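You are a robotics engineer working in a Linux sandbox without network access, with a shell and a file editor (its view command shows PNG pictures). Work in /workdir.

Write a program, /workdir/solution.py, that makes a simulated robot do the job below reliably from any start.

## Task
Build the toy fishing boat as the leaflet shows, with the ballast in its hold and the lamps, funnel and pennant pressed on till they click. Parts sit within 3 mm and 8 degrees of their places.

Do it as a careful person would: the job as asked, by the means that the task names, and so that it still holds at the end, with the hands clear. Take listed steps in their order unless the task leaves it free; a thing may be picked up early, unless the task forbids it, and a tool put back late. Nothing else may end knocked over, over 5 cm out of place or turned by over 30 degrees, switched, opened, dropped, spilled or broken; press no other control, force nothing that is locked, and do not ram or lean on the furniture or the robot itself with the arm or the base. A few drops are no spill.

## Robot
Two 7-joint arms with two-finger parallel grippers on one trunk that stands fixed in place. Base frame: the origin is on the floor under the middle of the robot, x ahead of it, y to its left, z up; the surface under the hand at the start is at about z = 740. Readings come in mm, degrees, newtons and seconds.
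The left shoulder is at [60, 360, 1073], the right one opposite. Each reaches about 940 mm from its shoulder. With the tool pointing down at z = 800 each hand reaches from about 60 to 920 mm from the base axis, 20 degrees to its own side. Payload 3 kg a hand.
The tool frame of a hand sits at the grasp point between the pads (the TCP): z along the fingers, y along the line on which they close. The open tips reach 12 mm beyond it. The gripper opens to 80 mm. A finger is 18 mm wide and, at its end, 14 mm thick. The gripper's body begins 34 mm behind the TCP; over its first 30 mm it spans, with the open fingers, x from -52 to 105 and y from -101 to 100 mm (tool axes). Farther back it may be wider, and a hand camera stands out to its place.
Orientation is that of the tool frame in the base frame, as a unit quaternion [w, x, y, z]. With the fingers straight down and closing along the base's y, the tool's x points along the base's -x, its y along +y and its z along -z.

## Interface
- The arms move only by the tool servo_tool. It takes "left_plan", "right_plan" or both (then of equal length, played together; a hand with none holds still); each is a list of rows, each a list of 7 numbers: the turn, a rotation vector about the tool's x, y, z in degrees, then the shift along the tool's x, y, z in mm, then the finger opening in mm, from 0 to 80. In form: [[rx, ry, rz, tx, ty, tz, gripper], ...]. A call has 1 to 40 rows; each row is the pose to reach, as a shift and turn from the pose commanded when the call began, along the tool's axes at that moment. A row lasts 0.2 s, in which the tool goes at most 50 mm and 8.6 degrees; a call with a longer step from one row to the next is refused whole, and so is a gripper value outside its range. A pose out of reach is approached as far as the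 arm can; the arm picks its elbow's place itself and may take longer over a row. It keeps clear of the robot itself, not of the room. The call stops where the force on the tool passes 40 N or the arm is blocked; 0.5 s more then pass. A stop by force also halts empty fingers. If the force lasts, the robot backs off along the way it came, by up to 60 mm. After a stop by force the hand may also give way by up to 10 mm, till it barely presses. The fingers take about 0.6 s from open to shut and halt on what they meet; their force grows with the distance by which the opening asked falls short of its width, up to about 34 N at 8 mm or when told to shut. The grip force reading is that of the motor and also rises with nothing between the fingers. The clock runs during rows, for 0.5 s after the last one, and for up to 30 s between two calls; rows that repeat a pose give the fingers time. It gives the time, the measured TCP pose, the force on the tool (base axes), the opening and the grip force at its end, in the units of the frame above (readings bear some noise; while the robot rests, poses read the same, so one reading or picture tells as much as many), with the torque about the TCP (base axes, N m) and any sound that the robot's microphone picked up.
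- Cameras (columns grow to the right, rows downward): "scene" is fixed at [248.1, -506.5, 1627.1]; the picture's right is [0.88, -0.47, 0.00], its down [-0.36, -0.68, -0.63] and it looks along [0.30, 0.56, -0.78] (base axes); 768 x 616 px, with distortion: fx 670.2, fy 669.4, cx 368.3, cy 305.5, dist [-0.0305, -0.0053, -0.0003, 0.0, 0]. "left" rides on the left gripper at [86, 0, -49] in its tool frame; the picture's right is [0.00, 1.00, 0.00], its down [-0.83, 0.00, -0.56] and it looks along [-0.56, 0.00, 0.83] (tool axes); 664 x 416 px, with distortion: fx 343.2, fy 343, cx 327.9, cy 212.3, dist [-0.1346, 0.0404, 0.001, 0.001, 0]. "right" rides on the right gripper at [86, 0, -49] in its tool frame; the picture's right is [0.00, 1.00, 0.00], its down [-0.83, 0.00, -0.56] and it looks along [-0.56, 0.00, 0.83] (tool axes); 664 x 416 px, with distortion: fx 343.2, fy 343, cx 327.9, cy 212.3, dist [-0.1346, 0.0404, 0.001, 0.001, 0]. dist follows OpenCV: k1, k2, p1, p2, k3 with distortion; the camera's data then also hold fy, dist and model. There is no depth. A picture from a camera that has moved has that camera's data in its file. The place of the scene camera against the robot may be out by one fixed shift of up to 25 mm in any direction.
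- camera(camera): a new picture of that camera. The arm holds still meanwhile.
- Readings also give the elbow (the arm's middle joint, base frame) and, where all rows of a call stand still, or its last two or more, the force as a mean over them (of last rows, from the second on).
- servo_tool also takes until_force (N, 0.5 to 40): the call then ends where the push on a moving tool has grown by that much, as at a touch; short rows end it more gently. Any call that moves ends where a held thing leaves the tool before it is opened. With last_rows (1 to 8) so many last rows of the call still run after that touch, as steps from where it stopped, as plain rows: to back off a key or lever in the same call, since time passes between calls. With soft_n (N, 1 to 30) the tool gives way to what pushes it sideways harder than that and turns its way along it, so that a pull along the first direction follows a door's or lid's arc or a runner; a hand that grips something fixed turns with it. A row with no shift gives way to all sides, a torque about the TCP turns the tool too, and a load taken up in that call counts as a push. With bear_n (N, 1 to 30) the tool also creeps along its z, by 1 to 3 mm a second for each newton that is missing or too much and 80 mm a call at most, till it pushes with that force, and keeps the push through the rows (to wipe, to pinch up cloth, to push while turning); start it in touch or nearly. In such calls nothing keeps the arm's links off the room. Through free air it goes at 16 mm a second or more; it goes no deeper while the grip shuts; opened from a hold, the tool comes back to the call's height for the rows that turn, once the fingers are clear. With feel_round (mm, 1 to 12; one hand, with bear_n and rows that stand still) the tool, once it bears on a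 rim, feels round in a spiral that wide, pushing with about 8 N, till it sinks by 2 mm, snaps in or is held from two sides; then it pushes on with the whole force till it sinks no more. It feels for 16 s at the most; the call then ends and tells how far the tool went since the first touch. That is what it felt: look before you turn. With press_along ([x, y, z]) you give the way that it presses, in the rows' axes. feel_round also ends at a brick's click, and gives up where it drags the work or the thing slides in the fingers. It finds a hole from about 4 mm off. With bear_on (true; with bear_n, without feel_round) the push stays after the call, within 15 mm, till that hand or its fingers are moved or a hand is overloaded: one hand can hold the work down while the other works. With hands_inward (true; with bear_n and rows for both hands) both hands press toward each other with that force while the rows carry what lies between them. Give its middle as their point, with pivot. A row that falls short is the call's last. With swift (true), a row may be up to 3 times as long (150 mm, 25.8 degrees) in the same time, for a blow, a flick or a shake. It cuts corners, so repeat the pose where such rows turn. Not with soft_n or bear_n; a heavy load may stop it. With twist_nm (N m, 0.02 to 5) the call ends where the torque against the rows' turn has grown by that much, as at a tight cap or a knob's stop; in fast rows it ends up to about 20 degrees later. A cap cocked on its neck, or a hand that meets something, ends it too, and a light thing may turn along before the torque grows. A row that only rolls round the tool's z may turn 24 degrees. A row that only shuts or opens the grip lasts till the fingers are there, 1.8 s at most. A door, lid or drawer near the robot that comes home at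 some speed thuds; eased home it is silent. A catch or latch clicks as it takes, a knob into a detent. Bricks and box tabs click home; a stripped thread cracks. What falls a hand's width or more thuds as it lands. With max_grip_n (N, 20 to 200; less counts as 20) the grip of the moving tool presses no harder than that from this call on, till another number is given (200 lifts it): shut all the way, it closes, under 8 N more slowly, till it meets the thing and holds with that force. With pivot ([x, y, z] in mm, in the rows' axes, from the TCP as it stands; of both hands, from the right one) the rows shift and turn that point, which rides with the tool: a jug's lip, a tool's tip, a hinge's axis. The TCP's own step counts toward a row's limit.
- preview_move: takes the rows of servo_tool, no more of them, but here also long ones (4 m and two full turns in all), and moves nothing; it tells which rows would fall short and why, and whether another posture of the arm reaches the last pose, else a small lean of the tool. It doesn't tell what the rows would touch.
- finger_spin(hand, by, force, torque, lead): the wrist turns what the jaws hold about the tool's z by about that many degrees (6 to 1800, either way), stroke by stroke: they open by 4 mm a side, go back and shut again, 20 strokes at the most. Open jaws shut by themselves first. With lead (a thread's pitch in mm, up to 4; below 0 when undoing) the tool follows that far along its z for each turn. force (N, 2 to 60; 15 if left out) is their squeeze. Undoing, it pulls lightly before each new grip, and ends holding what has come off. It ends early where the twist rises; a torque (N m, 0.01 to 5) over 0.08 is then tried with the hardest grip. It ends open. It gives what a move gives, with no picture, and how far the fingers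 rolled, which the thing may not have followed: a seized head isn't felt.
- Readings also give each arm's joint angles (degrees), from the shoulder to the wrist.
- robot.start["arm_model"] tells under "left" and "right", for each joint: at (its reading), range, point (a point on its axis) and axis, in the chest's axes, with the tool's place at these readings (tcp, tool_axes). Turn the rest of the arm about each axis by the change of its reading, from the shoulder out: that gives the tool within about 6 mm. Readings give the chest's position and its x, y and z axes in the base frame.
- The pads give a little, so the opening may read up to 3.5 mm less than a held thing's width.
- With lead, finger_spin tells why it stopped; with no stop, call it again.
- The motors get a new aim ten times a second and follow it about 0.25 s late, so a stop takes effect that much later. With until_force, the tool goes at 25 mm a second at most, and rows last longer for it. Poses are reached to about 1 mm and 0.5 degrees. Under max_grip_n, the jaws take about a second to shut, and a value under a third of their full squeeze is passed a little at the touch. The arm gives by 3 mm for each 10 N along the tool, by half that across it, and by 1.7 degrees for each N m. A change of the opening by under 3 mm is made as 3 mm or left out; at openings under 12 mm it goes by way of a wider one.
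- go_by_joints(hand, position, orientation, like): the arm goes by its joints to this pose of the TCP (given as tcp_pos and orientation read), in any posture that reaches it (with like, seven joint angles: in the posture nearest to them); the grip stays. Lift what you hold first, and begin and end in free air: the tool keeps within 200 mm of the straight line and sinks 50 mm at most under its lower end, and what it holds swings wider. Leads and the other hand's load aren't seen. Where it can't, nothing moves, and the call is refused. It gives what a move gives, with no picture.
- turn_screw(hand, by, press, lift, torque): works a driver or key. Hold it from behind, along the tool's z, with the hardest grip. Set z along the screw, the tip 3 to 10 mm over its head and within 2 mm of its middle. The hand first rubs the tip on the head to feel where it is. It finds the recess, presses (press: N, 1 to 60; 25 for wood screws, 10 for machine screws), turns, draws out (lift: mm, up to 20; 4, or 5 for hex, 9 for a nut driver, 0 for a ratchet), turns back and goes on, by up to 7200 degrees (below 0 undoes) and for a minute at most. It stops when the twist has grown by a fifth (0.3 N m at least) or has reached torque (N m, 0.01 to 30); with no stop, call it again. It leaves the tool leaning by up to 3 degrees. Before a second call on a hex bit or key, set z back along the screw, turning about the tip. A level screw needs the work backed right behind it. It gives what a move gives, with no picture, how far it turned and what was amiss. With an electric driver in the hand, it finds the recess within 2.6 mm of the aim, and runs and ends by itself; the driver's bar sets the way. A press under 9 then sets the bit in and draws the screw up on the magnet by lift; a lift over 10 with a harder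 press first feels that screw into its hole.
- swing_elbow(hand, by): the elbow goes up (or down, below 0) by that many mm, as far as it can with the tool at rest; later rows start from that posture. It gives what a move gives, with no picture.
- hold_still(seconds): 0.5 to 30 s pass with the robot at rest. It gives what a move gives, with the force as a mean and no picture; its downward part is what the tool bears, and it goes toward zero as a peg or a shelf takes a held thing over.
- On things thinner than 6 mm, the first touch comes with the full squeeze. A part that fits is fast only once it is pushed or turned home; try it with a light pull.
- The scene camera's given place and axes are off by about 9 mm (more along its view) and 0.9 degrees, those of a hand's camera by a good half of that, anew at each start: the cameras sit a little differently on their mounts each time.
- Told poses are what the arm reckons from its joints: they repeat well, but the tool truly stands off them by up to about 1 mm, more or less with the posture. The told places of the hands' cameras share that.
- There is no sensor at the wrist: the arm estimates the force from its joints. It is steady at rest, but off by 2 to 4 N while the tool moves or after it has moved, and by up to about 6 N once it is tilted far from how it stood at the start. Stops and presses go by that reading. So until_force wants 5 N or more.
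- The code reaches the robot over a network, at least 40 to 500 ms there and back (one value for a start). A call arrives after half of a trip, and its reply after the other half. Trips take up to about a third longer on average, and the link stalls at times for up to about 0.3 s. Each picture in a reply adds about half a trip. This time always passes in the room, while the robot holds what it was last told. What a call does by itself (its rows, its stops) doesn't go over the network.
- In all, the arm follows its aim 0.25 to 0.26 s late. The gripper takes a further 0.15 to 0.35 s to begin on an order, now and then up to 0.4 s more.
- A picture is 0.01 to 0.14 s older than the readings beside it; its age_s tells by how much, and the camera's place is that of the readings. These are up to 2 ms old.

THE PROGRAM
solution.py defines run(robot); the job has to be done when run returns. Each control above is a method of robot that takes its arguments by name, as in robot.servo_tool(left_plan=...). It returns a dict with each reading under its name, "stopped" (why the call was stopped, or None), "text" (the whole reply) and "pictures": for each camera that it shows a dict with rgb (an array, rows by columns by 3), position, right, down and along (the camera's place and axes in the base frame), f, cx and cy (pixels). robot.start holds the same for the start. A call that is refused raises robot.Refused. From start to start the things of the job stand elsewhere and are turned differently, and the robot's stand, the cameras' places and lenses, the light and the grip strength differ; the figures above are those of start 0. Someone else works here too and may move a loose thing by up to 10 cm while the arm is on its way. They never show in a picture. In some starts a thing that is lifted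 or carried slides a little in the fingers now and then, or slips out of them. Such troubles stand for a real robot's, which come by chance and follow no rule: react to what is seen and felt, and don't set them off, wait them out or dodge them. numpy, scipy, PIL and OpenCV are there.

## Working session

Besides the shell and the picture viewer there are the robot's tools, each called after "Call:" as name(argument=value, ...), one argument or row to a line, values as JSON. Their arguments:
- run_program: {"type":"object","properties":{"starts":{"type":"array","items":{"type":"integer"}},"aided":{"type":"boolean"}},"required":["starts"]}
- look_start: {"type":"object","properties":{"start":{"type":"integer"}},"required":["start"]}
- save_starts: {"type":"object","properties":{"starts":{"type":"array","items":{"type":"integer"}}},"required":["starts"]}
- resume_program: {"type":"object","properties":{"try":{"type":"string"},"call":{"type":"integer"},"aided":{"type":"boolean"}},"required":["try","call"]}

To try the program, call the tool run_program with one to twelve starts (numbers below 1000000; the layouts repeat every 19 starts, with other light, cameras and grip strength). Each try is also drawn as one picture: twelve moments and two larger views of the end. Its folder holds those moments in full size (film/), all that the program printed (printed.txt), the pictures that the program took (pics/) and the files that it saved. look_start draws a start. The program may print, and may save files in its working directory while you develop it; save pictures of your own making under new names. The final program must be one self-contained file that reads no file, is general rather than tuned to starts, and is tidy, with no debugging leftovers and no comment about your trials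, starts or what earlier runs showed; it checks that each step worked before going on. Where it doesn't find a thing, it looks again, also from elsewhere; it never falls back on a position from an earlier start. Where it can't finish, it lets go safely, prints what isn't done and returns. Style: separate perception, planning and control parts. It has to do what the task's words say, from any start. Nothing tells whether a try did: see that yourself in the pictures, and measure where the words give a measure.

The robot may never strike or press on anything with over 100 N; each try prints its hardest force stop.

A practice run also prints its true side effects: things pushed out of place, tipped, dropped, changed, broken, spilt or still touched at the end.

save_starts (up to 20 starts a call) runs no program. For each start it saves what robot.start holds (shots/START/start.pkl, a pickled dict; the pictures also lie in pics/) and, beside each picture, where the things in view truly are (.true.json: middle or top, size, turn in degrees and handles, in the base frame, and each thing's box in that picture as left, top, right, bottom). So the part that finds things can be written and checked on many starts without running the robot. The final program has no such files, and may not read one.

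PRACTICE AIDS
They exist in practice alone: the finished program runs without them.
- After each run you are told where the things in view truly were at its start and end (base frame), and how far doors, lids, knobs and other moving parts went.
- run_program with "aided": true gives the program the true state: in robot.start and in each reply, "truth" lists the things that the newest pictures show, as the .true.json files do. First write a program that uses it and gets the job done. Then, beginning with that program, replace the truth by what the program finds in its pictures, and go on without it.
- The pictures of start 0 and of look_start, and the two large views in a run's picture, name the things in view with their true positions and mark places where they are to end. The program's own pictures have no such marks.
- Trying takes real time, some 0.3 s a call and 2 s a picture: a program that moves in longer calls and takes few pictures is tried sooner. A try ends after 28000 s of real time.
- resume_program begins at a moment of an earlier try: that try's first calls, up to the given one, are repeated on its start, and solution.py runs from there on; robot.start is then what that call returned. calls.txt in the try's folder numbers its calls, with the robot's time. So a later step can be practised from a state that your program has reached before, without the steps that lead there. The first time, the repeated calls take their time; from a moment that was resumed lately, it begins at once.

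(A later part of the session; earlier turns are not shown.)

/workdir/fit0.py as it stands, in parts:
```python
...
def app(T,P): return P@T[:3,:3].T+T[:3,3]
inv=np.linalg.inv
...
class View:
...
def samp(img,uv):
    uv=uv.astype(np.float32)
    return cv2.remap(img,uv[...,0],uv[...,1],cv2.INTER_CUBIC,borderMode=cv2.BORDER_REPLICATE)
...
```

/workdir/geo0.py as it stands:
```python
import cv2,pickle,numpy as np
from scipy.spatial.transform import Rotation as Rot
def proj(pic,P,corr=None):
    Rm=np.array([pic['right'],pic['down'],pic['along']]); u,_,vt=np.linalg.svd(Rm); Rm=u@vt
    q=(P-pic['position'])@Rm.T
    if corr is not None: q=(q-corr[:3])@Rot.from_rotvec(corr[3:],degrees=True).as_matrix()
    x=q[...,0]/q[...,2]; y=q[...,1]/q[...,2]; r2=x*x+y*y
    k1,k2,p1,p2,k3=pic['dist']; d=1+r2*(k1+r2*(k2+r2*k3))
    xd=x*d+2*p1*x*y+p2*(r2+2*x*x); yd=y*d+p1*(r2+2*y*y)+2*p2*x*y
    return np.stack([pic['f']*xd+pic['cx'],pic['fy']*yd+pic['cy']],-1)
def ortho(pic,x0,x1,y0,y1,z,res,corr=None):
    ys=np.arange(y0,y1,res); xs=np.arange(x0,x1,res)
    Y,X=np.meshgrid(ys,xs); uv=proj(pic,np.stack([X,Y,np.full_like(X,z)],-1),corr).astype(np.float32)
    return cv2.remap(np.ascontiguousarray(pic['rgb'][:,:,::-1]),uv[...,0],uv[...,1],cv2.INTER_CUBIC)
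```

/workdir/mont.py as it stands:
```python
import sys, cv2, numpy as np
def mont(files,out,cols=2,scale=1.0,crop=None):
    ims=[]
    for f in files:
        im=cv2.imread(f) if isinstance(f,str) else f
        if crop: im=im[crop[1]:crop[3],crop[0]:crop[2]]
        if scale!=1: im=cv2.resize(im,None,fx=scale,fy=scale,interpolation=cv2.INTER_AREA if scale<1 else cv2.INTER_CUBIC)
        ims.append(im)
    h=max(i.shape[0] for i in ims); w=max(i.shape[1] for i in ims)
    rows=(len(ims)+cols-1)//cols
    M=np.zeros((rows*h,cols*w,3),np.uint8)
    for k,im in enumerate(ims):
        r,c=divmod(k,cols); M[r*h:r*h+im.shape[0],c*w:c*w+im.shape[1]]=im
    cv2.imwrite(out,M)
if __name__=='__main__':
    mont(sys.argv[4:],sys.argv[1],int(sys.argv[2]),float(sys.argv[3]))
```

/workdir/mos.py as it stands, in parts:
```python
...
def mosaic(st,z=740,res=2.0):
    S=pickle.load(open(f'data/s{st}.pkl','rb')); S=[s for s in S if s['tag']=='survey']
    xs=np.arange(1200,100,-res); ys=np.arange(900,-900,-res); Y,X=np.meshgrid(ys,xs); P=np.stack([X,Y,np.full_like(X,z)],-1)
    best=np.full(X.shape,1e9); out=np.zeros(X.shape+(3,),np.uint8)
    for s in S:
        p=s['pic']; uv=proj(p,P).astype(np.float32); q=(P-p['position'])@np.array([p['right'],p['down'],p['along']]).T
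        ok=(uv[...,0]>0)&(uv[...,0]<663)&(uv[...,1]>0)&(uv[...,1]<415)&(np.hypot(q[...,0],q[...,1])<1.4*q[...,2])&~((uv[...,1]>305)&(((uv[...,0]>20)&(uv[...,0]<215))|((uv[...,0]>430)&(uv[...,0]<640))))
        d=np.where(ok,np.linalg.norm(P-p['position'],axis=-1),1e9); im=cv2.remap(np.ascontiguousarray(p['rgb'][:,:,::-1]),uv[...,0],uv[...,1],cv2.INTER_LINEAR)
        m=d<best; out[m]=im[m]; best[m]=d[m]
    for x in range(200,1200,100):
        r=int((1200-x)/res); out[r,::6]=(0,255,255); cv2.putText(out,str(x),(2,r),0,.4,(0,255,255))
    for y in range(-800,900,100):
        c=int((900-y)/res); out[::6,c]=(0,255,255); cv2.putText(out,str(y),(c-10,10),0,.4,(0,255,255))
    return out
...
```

View /workdir/v/a.png

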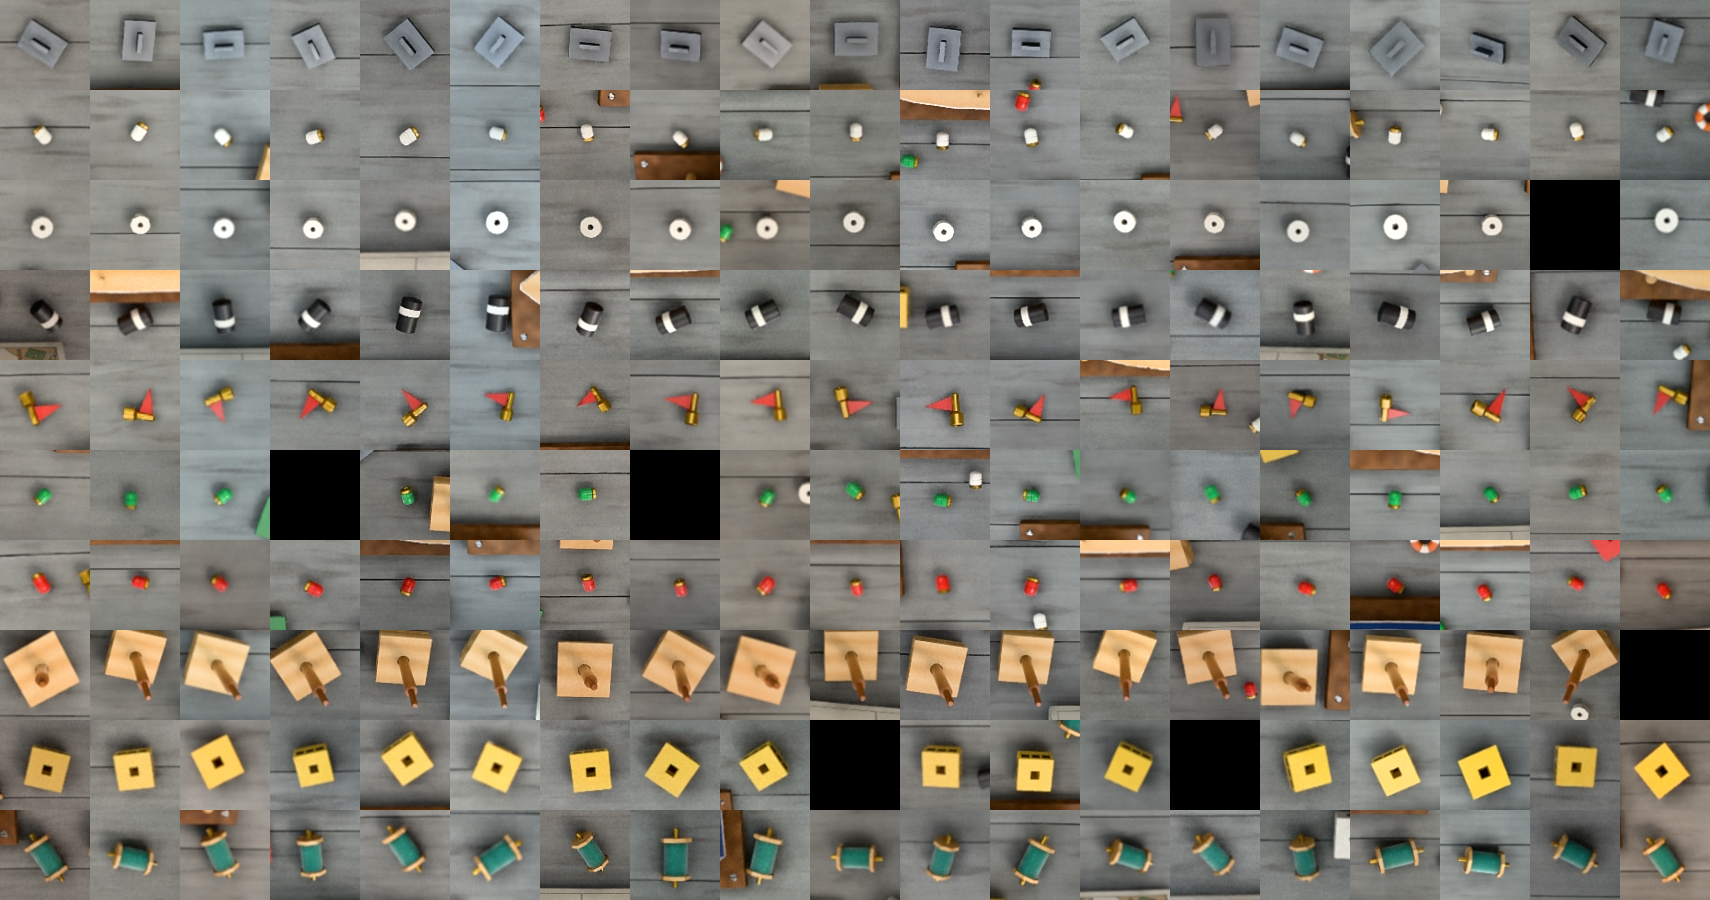

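```bash
cd /workdir; mkdir -p src; cat > src/1_geometry.py <<'E'
"""Builds the toy fishing boat from its leaflet with two arms and their hand cameras.

The file has five parts: geometry, the kit's shapes, perception, planning and control.
Lengths are in mm, angles in degrees, forces in N; a pose is a 4 x 4 matrix.
"""
from dataclasses import dataclass, field
from itertools import product

import cv2
import numpy as np
from numpy.linalg import inv, norm
from scipy.spatial import cKDTree
from scipy.spatial.transform import Rotation

# ======================================================================================
# Geometry
# ======================================================================================

UP = np.array([0.0, 0.0, 1.0])
DOWN = np.diag([-1.0, 1.0, -1.0])


def rot(axis, angle):
    """The rotation by an angle about 'x', 'y' or 'z'."""
    i, j = {'x': (1, 2), 'y': (2, 0), 'z': (0, 1)}[axis]
    c, s = np.cos(np.radians(angle)), np.sin(np.radians(angle))
    matrix = np.eye(3)
    matrix[i, i], matrix[i, j], matrix[j, i], matrix[j, j] = c, -s, s, c
    return matrix


def turn(vector):
    return Rotation.from_rotvec(vector, degrees=True).as_matrix()


def turn_of(matrix):
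    return Rotation.from_matrix(matrix[..., :3, :3]).as_rotvec(degrees=True)


def pose(place=(0, 0, 0), axes=None):
    matrix = np.eye(4)
    matrix[:3, 3] = place
    if axes is not None:
        matrix[:3, :3] = axes
    return matrix


def twist(vector):
    """The pose made of a shift and a rotation vector."""
    return pose(vector[:3], turn(vector[3:]))


def twist_of(matrix):
    return np.r_[matrix[:3, 3], turn_of(matrix)]


def raised(frame, height):
    return pose(height * UP) @ frame


def apply(frame, points):
    return np.asarray(points, float) @ frame[:3, :3].T + frame[:3, 3]


def unit(vectors):
    return vectors / np.maximum(norm(vectors, axis=-1, keepdims=True), 1e-9)


def heading(vector):
    return np.degrees(np.arctan2(vector[1], vector[0]))


def angle_between(a, b):
    return np.degrees(np.arccos(np.clip(unit(a) @ unit(b), -1, 1)))


def wrap(angle):
    return (angle + 180) % 360 - 180


def aim(yaw, tilt=0.0, roll=0.0):
    """Tool axes: fingers down, turned by yaw, the camera's side lifted by tilt."""
    return rot('z', yaw) @ rot('y', tilt) @ rot('x', roll) @ DOWN


def circle(radius, z, middle=(0, 0), corners=24, phase=0.0):
    a = (np.arange(corners) + phase) * 2 * np.pi / corners
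    return np.c_[middle[0] + radius * np.cos(a), middle[1] + radius * np.sin(a), np.full(corners, z)]


def rectangle(length, width, z, middle=(0, 0)):
    return np.array([[middle[0] + i * length / 2, middle[1] + j * width / 2, z]
                     for i, j in ((1, -1), (1, 1), (-1, 1), (-1, -1))])


def box(length, width, bottom, top, middle=(0, 0)):
    return [rectangle(length, width, z, middle) for z in (bottom, top)]


def lathe(profile, middle=(0, 0), corners=24, phase=0.0):
    return [circle(radius, z, middle, corners, phase) for radius, z in profile]


def hidden(solids, eye, points, skin=0.1):
    """Which points lie behind one of the convex solids (rows of planes), seen from the eye."""
    result = np.zeros(len(points), bool)
    for planes in solids:
        start = planes[:, :3] @ eye - planes[:, 3] + skin
        end = points @ planes[:, :3].T - planes[:, 3] + skin
        near = np.flatnonzero(~((start > 0) & (end > 0)).any(1) & ~result)
        end = end[near]
        cut = start / np.where(start == end, 1e-9, start - end)
        enters = np.where((start > 0) & (end <= 0), cut, 0).max(1, initial=0)
        leaves = np.where((start <= 0) & (end > 0), cut, 1).min(1, initial=1)
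        result[near] = enters < leaves
    return result


def moved_solids(frame, solids):
    result = []
    for planes in solids:
        normals = planes[:, :3] @ frame[:3, :3].T
        result.append(np.c_[normals, planes[:, 3] + normals @ frame[:3, 3]])
    return result


class Shape:
    """A thing in its own frame: convex solids, edge samples and coloured surface samples."""

    def __init__(self, spacing=2.0):
        self.spacing = spacing
        self.solids, self.corners = [], np.zeros((0, 3))
        self.edges = np.zeros((0, 14))   # point, tangent, both normals, is sharp, is wood's rim
        self.skin = np.zeros((0, 7))     # point, normal, colour

    def _edge(self, a, b, normal_a, normal_b, sharp, wooden=False):
        length = norm(b - a)
        count = max(1, round(length / self.spacing))
        points = a + (b - a) * ((np.arange(count) + 0.5) / count)[:, None]
        rest = np.r_[(b - a) / max(length, 1e-9), normal_a, normal_b, sharp, wooden]
        return np.c_[points, np.tile(rest, (count, 1))]

    def _cover(self, faces):
        """Spreads samples evenly over faces, each given as (corners, normal, colour)."""
        fans = [(np.array([c[0], c[i], c[i + 1]]), np.r_[normal, COLOURS.index(colour)])
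                for c, normal, colour in faces for i in range(1, len(c) - 1)]
        triangles, data = np.array([f[0] for f in fans]), np.array([f[1] for f in fans])
        sides = triangles[:, 1:] - triangles[:, :1]
        area = np.cumsum(norm(np.cross(sides[:, 0], sides[:, 1]), axis=1) / 2)
        k = np.arange(int(area[-1] / self.spacing ** 2)) + 0.5
        which = np.searchsorted(area, k * self.spacing ** 2)
        share = (k[:, None] * [0.7548776662, 0.5698402910]) % 1
        share = np.where(share.sum(1, keepdims=True) > 1, 1 - share, share)
        points = triangles[which, 0] + (sides[which] * share[:, :, None]).sum(1)
        self.skin = np.r_[self.skin, np.c_[points, data[which]]]

    def add(self, rings, colours, frame=None, edges=True, convex=True, buried=()):
        """Adds the solid through a stack of rings, with one colour or one for each band."""
        rings = apply(np.eye(4) if frame is None else frame, rings)
        bands, count = len(rings) - 1, rings.shape[1]
        colours = [colours] * bands if isinstance(colours, str) else colours
        ahead = np.roll(rings, -1, 1)
        normals = unit(np.cross(ahead[1:] - rings[:-1], rings[1:] - ahead[:-1]))
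        up = unit(np.cross(rings[0], ahead[0]).sum(0))
        faces = [([rings[k, i], ahead[k, i], ahead[k + 1, i], rings[k + 1, i]], normals[k, i], colours[k])
                 for k in range(bands) for i in range(count)]
        if convex:
            faces += [(rings[0], -up, colours[0]), (rings[-1], up, colours[-1])]
            planes = np.array([np.r_[normal, normal @ corners[0]] for corners, normal, _ in faces])
            self.solids.append(planes[np.unique(planes.round(3), axis=0, return_index=True)[1]])
        self._cover(faces)
        self.corners = np.r_[self.corners, rings.reshape(-1, 3)]
        found = [self.edges]
        for k, i in product(range(bands + 1), range(count)) if edges else ():
            below = normals[k - 1, i] if k or not convex else -up
            above = normals[k % bands, i] if k < bands or not convex else up
            painted = 0 < k < bands and colours[k - 1] != colours[k]
            if k not in buried:
                found.append(self._edge(rings[k, i], ahead[k, i], below, above, painted or below @ above < 0.5))
            if k < bands:
                left, right = normals[k, i - 1], normals[k, i]
                found.append(self._edge(rings[k, i], rings[k + 1, i], left, right, left @ right < 0.5))
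        self.edges = np.vstack(found)
        return self

    def outline(self, ring, normal, wooden=False):
        normal = np.array(normal, float)
        self.edges = np.vstack([self.edges] + [self._edge(a, b, normal, normal, True, wooden)
                                               for a, b in zip(ring, np.roll(ring, -1, 0))])
        return self

    def hole(self, ring, normal=UP):
        """Cuts a convex opening into a flat face."""
        offsets = self.skin[:, None, :3] - ring
        sides = np.cross(np.roll(ring, -1, 0) - ring, offsets) @ normal
        inside = ((sides > 0).all(1) | (sides < 0).all(1)) & (abs(offsets[:, 0] @ normal) < 0.2)
        self.skin = self.skin[~inside]
        return self.outline(ring, normal)

    def visible_edges(self, eye):
        """The edge samples that show from the eye, and which of them bound the thing's image."""
        sight = unit(eye - self.edges[:, :3])
        a, b = (sight * self.edges[:, 6:9]).sum(1), (sight * self.edges[:, 9:12]).sum(1)
        index = np.flatnonzero(np.where(self.edges[:, 12] > 0, np.maximum(a, b) > 0.1, a * b < 0))
        index = index[~hidden(self.solids, eye, self.edges[index, :3])]
        return self.edges[index], (a * b < 0)[index]

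    def visible_skin(self, eye, most=400):
        """Surface samples that face the eye, and how squarely they do."""
        skin = self.skin[::1 + len(self.skin) // (3 * most)]
        facing = (unit(eye - skin[:, :3]) * skin[:, 3:6]).sum(1)
        index = np.flatnonzero(facing > 0.15)
        index = index[~hidden(self.solids, eye, skin[index, :3])]
        return skin[index], facing[index]

    def cloud(self):
        return np.r_[self.skin[:, :3], self.corners, self.edges[self.edges[:, 12] > 0, :3]]


E
python - <<'E'
import pickle,numpy as np
S=pickle.load(open('/workdir/data/s3.pkl','rb')); print({k:v for k,v in S[3]['pic'].items() if k!='rgb'}); print(S[3]['o']['left_tcp_pos'],S[3]['o']['left_orientation'])
s=pickle.load(open('/workdir/shots/3/start.pkl','rb')); print({k:v for k,v in s['pictures']['left'].items() if k!='rgb'},s['left_tcp_pos'],s['left_orientation'])
E
cat parts0.py | head -60
```

```text
{'position': array([ 360.5,    8.8, 1140.6]), 'right': array([0.0022, 1.    , 0.0037]), 'down': array([ 0.9461, -0.0033,  0.3236]), 'along': array([ 0.3236,  0.0028, -0.9461]), 'f': 343.2, 'cx': 327.9, 'cy': 212.3, 'fy': 343.0, 'dist': array([-0.1346,  0.0404,  0.001 ,  0.001 ,  0.    ]), 'model': 'radial', 'age_s': 0.033}
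[430.0, 9.8, 1071.1] [-0.132, 0.0, 0.991, 0.002]
{'position': array([ 444.1,  216.2, 1067.6]), 'right': array([ 7.e-04,  1.e+00, -7.e-04]), 'down': array([ 8.269e-01, -2.000e-04,  5.623e-01]), 'along': array([ 0.5623, -0.0009, -0.8269]), 'f': 343.2, 'cx': 327.9, 'cy': 212.3, 'fy': 343.0, 'dist': array([-0.1346,  0.0404,  0.001 ,  0.001 ,  0.    ]), 'model': 'radial', 'age_s': 0.045} [530.2, 216.7, 1018.9] [0.001, 0.0, 1.0, 0.0]
from fit0 import *
from mont import mont
import json,sys
S=pickle.load(open('runs/005_start0/shots.pkl','rb'))
CC=pickle.load(open('dev/hull1.pkl','rb'))[2]
TR={t['name']:t for t in json.load(open('shots/0/pics/000_scene.true.json'))['things']}
UP=(0,0,1)
def deck(p,m):
    m.loft([rect(p.L,p.W,0),rect(p.L,p.W,p.H)]); m.mark(rect(p.s,p.s,p.H,(p.sx,0)),UP,'a'); m.mark(circ(p.r,p.H,(p.rx,0),16),UP,'b')
def wheel(p,m):
    m.loft([rect(p.L,p.L,0),rect(p.L,p.L,p.H)]); m.mark(rect(p.s,p.s,p.H),UP,'a')
def tub(p,m):
    m.loft(lathe([(p.R,0),(p.R,p.H)])); m.mark(circ(p.r,p.H,n=16),UP,'a')
def hatch(p,m):
    m.loft([rect(p.L,p.W,p.z0),rect(p.L,p.W,p.z1)]); m.loft(lathe([(p.r,p.z1),(p.r,p.zc),(p.rt,p.H)],n=24))
def ballast(p,m):
    m.loft([rect(p.L,p.W,p.z0),rect(p.L,p.W,p.z1)]); m.loft([rect(p.l,p.w,p.z1),rect(p.l,p.w,p.H)])
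def mast(p,m):
    m.loft([rect(p.B,p.B,0),rect(p.B,p.B,p.BH)]); m.loft(lathe([(p.R,p.BH),(p.R,p.zs)],n=24)); m.loft(lathe([(p.r,p.zs),(p.r,p.H-1),(p.rt,p.H)],n=24))
def buoy(p,m):
    a=np.arange(17)*np.pi/8-np.pi/2
    m.loft(lathe([(p.R+p.r*np.cos(t),p.r+p.r*np.sin(t)) for t in a[:-1]]),occ=False,skip=(0,15))
def drum(p,m):
    T=pose((0,0,p.zc),rot('x',90))
    m.loft(lathe([(p.R,-p.a),(p.R,p.a)]),T=T)
    for z0,z1 in((-p.b,-p.a),(p.a,p.b)): m.loft([circ(p.F,z0,n=8,ph=.5),circ(p.F,z1,n=8,ph=.5)],T=T)
    for z0,z1 in((-p.e,-p.b),(p.b,p.e)): m.loft(lathe([(p.r,z0),(p.r,z1)],n=16),T=T)
def lamp(p,m):
    T=pose((-10,0,7),rot('y',90))
    m.loft(lathe([(p.R0,0),(p.R,1),(p.R,p.z1)]),T=T); m.loft(lathe([(p.Rg,p.z1),(p.Rg,p.z2),(p.r3,p.z3),(p.r4,p.H)]),T=T)
    m.mark(app(T,circ(p.r,0,n=16)),(-1,0,0),'h')
def funnel(p,m):
    T=pose((-19,0,12),rot('y',90))
    m.loft(lathe([(p.R,0),(p.R,p.H)]),T=T)
    for z in(p.z1,p.z2): m.mark(app(T,circ(p.R,z)),unit(circ(1,0,ph=.5))@T[:3,:3].T,'b')
def pennant(p,m):
    T=pose((0,0,p.zc),rot('y',p.tilt)@rot('z',p.roll))@pose((0,0,-17))
    m.loft(lathe([(p.R0,0),(p.R,1),(p.R,p.z1),(p.r1,p.z2)]),T=T); m.loft(lathe([(p.r,p.z2),(p.r,p.H-1),(p.r-.8,p.H)],n=16),T=T)
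    m.mark(app(T,circ(p.h,0,n=16)),-T[:3,2],'h')
    for sg in(1,-1): m.mark(app(T,np.array([(p.r,sg*.4,p.f0),(p.ft,sg*.4,p.fz),(p.r,sg*.4,p.f1)])),sg*T[:3,1],'f')
P={'deck house':(deck,dict(L=90,W=52,H=24,s=11,sx=24,r=3.4,rx=-24)),'wheelhouse':(wheel,dict(L=42,H=26,s=11)),'wheelhouse roof':(wheel,dict(L=50,H=9,s=11)),
'lookout tub':(tub,dict(R=12,H=14,r=3.4)),'hatch cover':(hatch,dict(L=58,W=48,z0=5,z1=10,r=6,zc=22,rt=5,H=23)),'ballast weight':(ballast,dict(L=50,W=38,z0=4,z1=8,l=26,w=6,H=20)),
'mast':(mast,dict(B=60,BH=28,R=6,zs=106,r=3,rt=2.2,H=130)),'toy lifebuoy':(buoy,dict(R=13,r=5)),'net drum':(drum,dict(zc=15,R=12,a=18,b=22,F=16.2,e=32,r=2.5)),
'roof lamp':(lamp,dict(R0=6.3,R=7,z1=4,Rg=6.7,z2=15,r3=5.5,z3=18.5,r4=3,H=20,r=2.7)),'port lamp':(lamp,dict(R0=6.3,R=7,z1=4,Rg=6.7,z2=15,r3=5.5,z3=18.5,r4=3,H=20,r=2.7)),
'ship funnel':(funnel,dict(R=12,H=38,z1=22,z2=29)),'pennant':(pennant,dict(zc=5.5,tilt=99,roll=float(os.environ.get('ROLL',-85)),R0=6.8,R=7.5,z1=12,r1=4,z2=15,r=3.5,H=35,h=3.3,f0=17,f1=33,fz=25,ft=34))}
def yaw0(n):
    t=TR[n]; y=t['yaw']; c=np.array(t['centre'][:2],float)
    if n=='pennant': y=19; c=np.array([580.5,-284])
    return c,y
out=[]
for n in (sys.argv[1:] or P):
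    f,D=P[n]; ids=[i for i,s in enumerate(S) if s['tag']==n]; V=[View(S[i]['pic']) for i in ids]; cc=twist(CC[S[ids[0]]['side']=='right'])
    names=list(D); nd=len(D)
    def build(d):
        m=Model(1.2); f(type('P',(),dict(zip(names,d))),m); return m.done()
    def Tof(x,i):
        h=x[nd:nd+4]; e=x[nd+4+3*i:nd+7+3*i]
        return inv(pose(e)@V[i].told@cc)@pose(h[:3],rot('z',h[3]))
    c,y=yaw0(n)
    x=np.r_[list(D.values()),c,740,y,np.zeros(3*len(V))]
```

```bash
cd /workdir; python - <<'E'
import pickle,cv2,numpy as np
from mont import mont
from geo0 import proj
S=pickle.load(open('runs/005_start0/shots.pkl','rb'))
T={t['name']:t for t in __import__('json').load(open('shots/0/pics/000_scene.true.json'))['things']}
ims=[]
for s in S[17:56]:
    c=np.array(T[s['tag']]['centre']) if s['tag'] in T else None
    if c is None: print(s['tag']); continue
    u,v=proj(s['pic'],c).astype(int); im=cv2.copyMakeBorder(s['pic']['rgb'][:,:,::-1],100,100,100,100,0)
    ims.append((255*(im[v:v+200,u:u+200]/255)**.8).astype(np.uint8))
mont(ims,'v/a.png',9,1.0)
E
```

```text
(no output)
```

View /workdir/v/a.png

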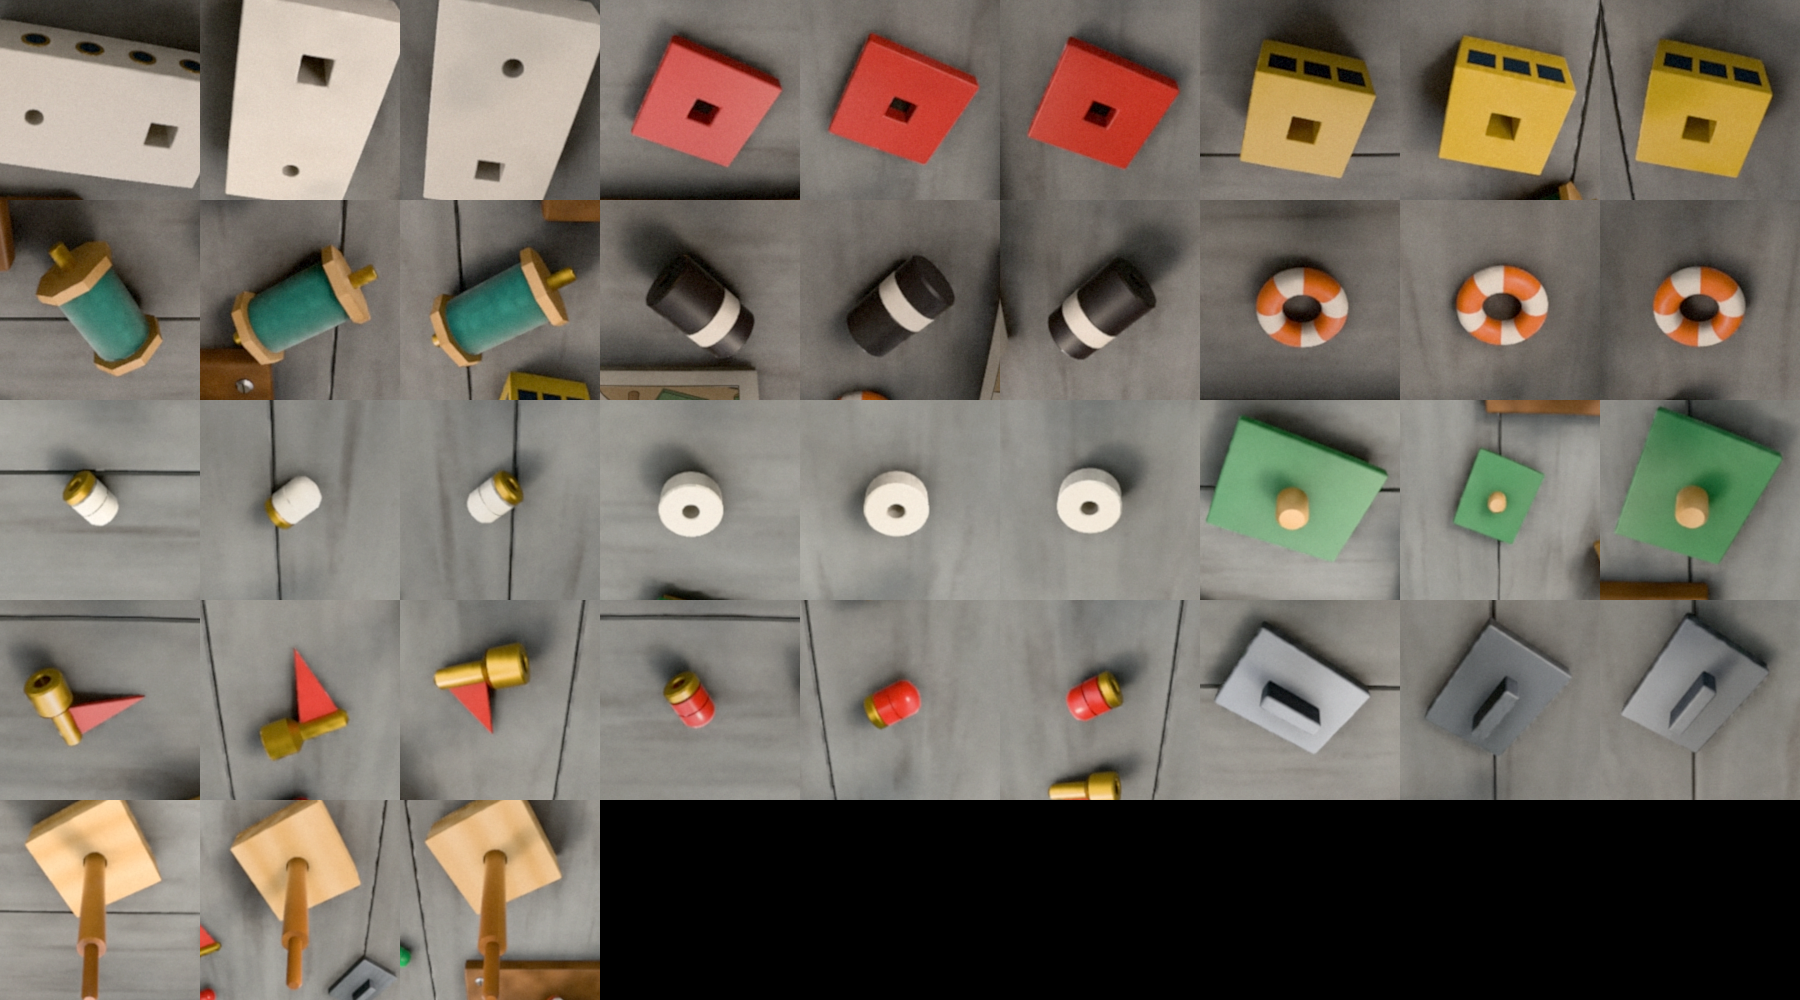

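```bash
cd /workdir; python - <<'E'
import pickle,cv2,numpy as np,json
from mont import mont
from fit0 import *
ims=[]
def unw(v,cc,T,P): 
    uv=v.proj(app(inv(v.told@cc)@T,P.reshape(-1,3))).reshape(P.shape[:2]+(2,)); return (255*(np.clip(samp(v.rgb,uv),0,255)[:,:,::-1]/255)**.8).astype(np.uint8)
# wheelhouse sides from all starts
for k in range(4):
    c=[]
    for st in range(19):
        for s in pickle.load(open(f'data/s{st}.pkl','rb')):
            t=[t for t in s['truth'] if t['name']=='wheelhouse']
            if not t: continue
            t=t[0]; T=pose(t['centre'],rot('z',t['yaw']+90*k)); v=View(s['pic']); e=app(inv(T),v.told[:3,3]); uv=v.proj(app(inv(v.told),np.array(t['centre'])))
            if 30<uv[0]<630 and 30<uv[1]<300: c.append((e[0]/np.linalg.norm(e)**2,v,T))
    for _,v,T in sorted(c,key=lambda a:-a[0])[:2]:
        A,Z=np.meshgrid(np.arange(-28,28,.25),np.arange(22,-22,-.25)); ims.append(unw(v,np.eye(4),T,np.stack([21+0*A,A,Z],-1)))
mont(ims,'v/b.png',8)
S=pickle.load(open('runs/005_start0/shots.pkl','rb')); x,Ts,CC=pickle.load(open('dev/hull1.pkl','rb'))
TR={t['name']:t for t in json.load(open('shots/0/pics/000_scene.true.json'))['things']}
ims=[]
def grid(im,a0,z0,res,step):
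    for a in range(-200,200,step):
        c=int((a-a0)/res)
        if 0<=c<im.shape[1]: im[::6,c]=(255,255,0); cv2.putText(im,str(a),(c,10),0,.35,(255,255,0))
        r=int((z0-a)/res)
        if 0<=r<im.shape[0]: im[r,::6]=(255,255,0); cv2.putText(im,str(a),(0,r),0,.35,(255,255,0))
    return im
for n,d,L in(('wheelhouse',21,25),('deck house',26,50)):
    s=[s for s in S if s['tag']==n][0]; v=View(s['pic']); t=TR[n]; cc=twist(CC[s['side']=='right'])
    T=max([pose([*t['centre'][:2],741],rot('z',t['yaw']+90*k)) for k in range(4)],key=lambda T:app(inv(T),v.told[:3,3])[0])
    A,Z=np.meshgrid(np.arange(-L,L,.2),np.arange(32,-8,-.2)); ims.append(grid(unw(v,cc,T,np.stack([d+0*A,A,Z],-1)),-L,32,.2,10))
s=[s for s in S if s['tag']=='toy lifebuoy'][0]; t=TR['toy lifebuoy']; T=pose([*t['centre'][:2],749],rot('z',t['yaw']))
A,Z=np.meshgrid(np.arange(-20,20,.2),np.arange(20,-20,-.2)); ims.append(grid(unw(View(s['pic']),twist(CC[0]),T,np.stack([A,Z,0*A],-1)),-20,20,.2,10))
L=pickle.load(open('runs/004_start0/shots.pkl','rb')); ims.append(cv2.resize((255*(L[4]['pic']['rgb'][::-1,::-1,::-1][225:305,240:340]/255)**.6).astype(np.uint8),None,fx=2.5,fy=2.5,interpolation=cv2.INTER_CUBIC))
mont(ims,'v/c.png',4)
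D=pickle.load(open('data/s3.pkl','rb')); ims=[]
T=pose([610,-50,752],rot('z',-90)); A,Z=np.meshgrid(np.arange(-210,210,.5),np.arange(100,-100,-.5))
for i in (2,3): ims.append(grid(unw(View(D[i]['pic']),np.eye(4),T,np.stack([A,Z,0*A],-1)),-210,100,.5,20))
mont(ims,'v/d.png',2); 
a=[cv2.imread(f'v/{k}.png') for k in 'bcd']; W=max(i.shape[1] for i in a); cv2.imwrite('v/a.png',np.vstack([cv2.copyMakeBorder(i,0,0,0,W-i.shape[1],0) for i in a]))
E
```

```text
(no output)
```

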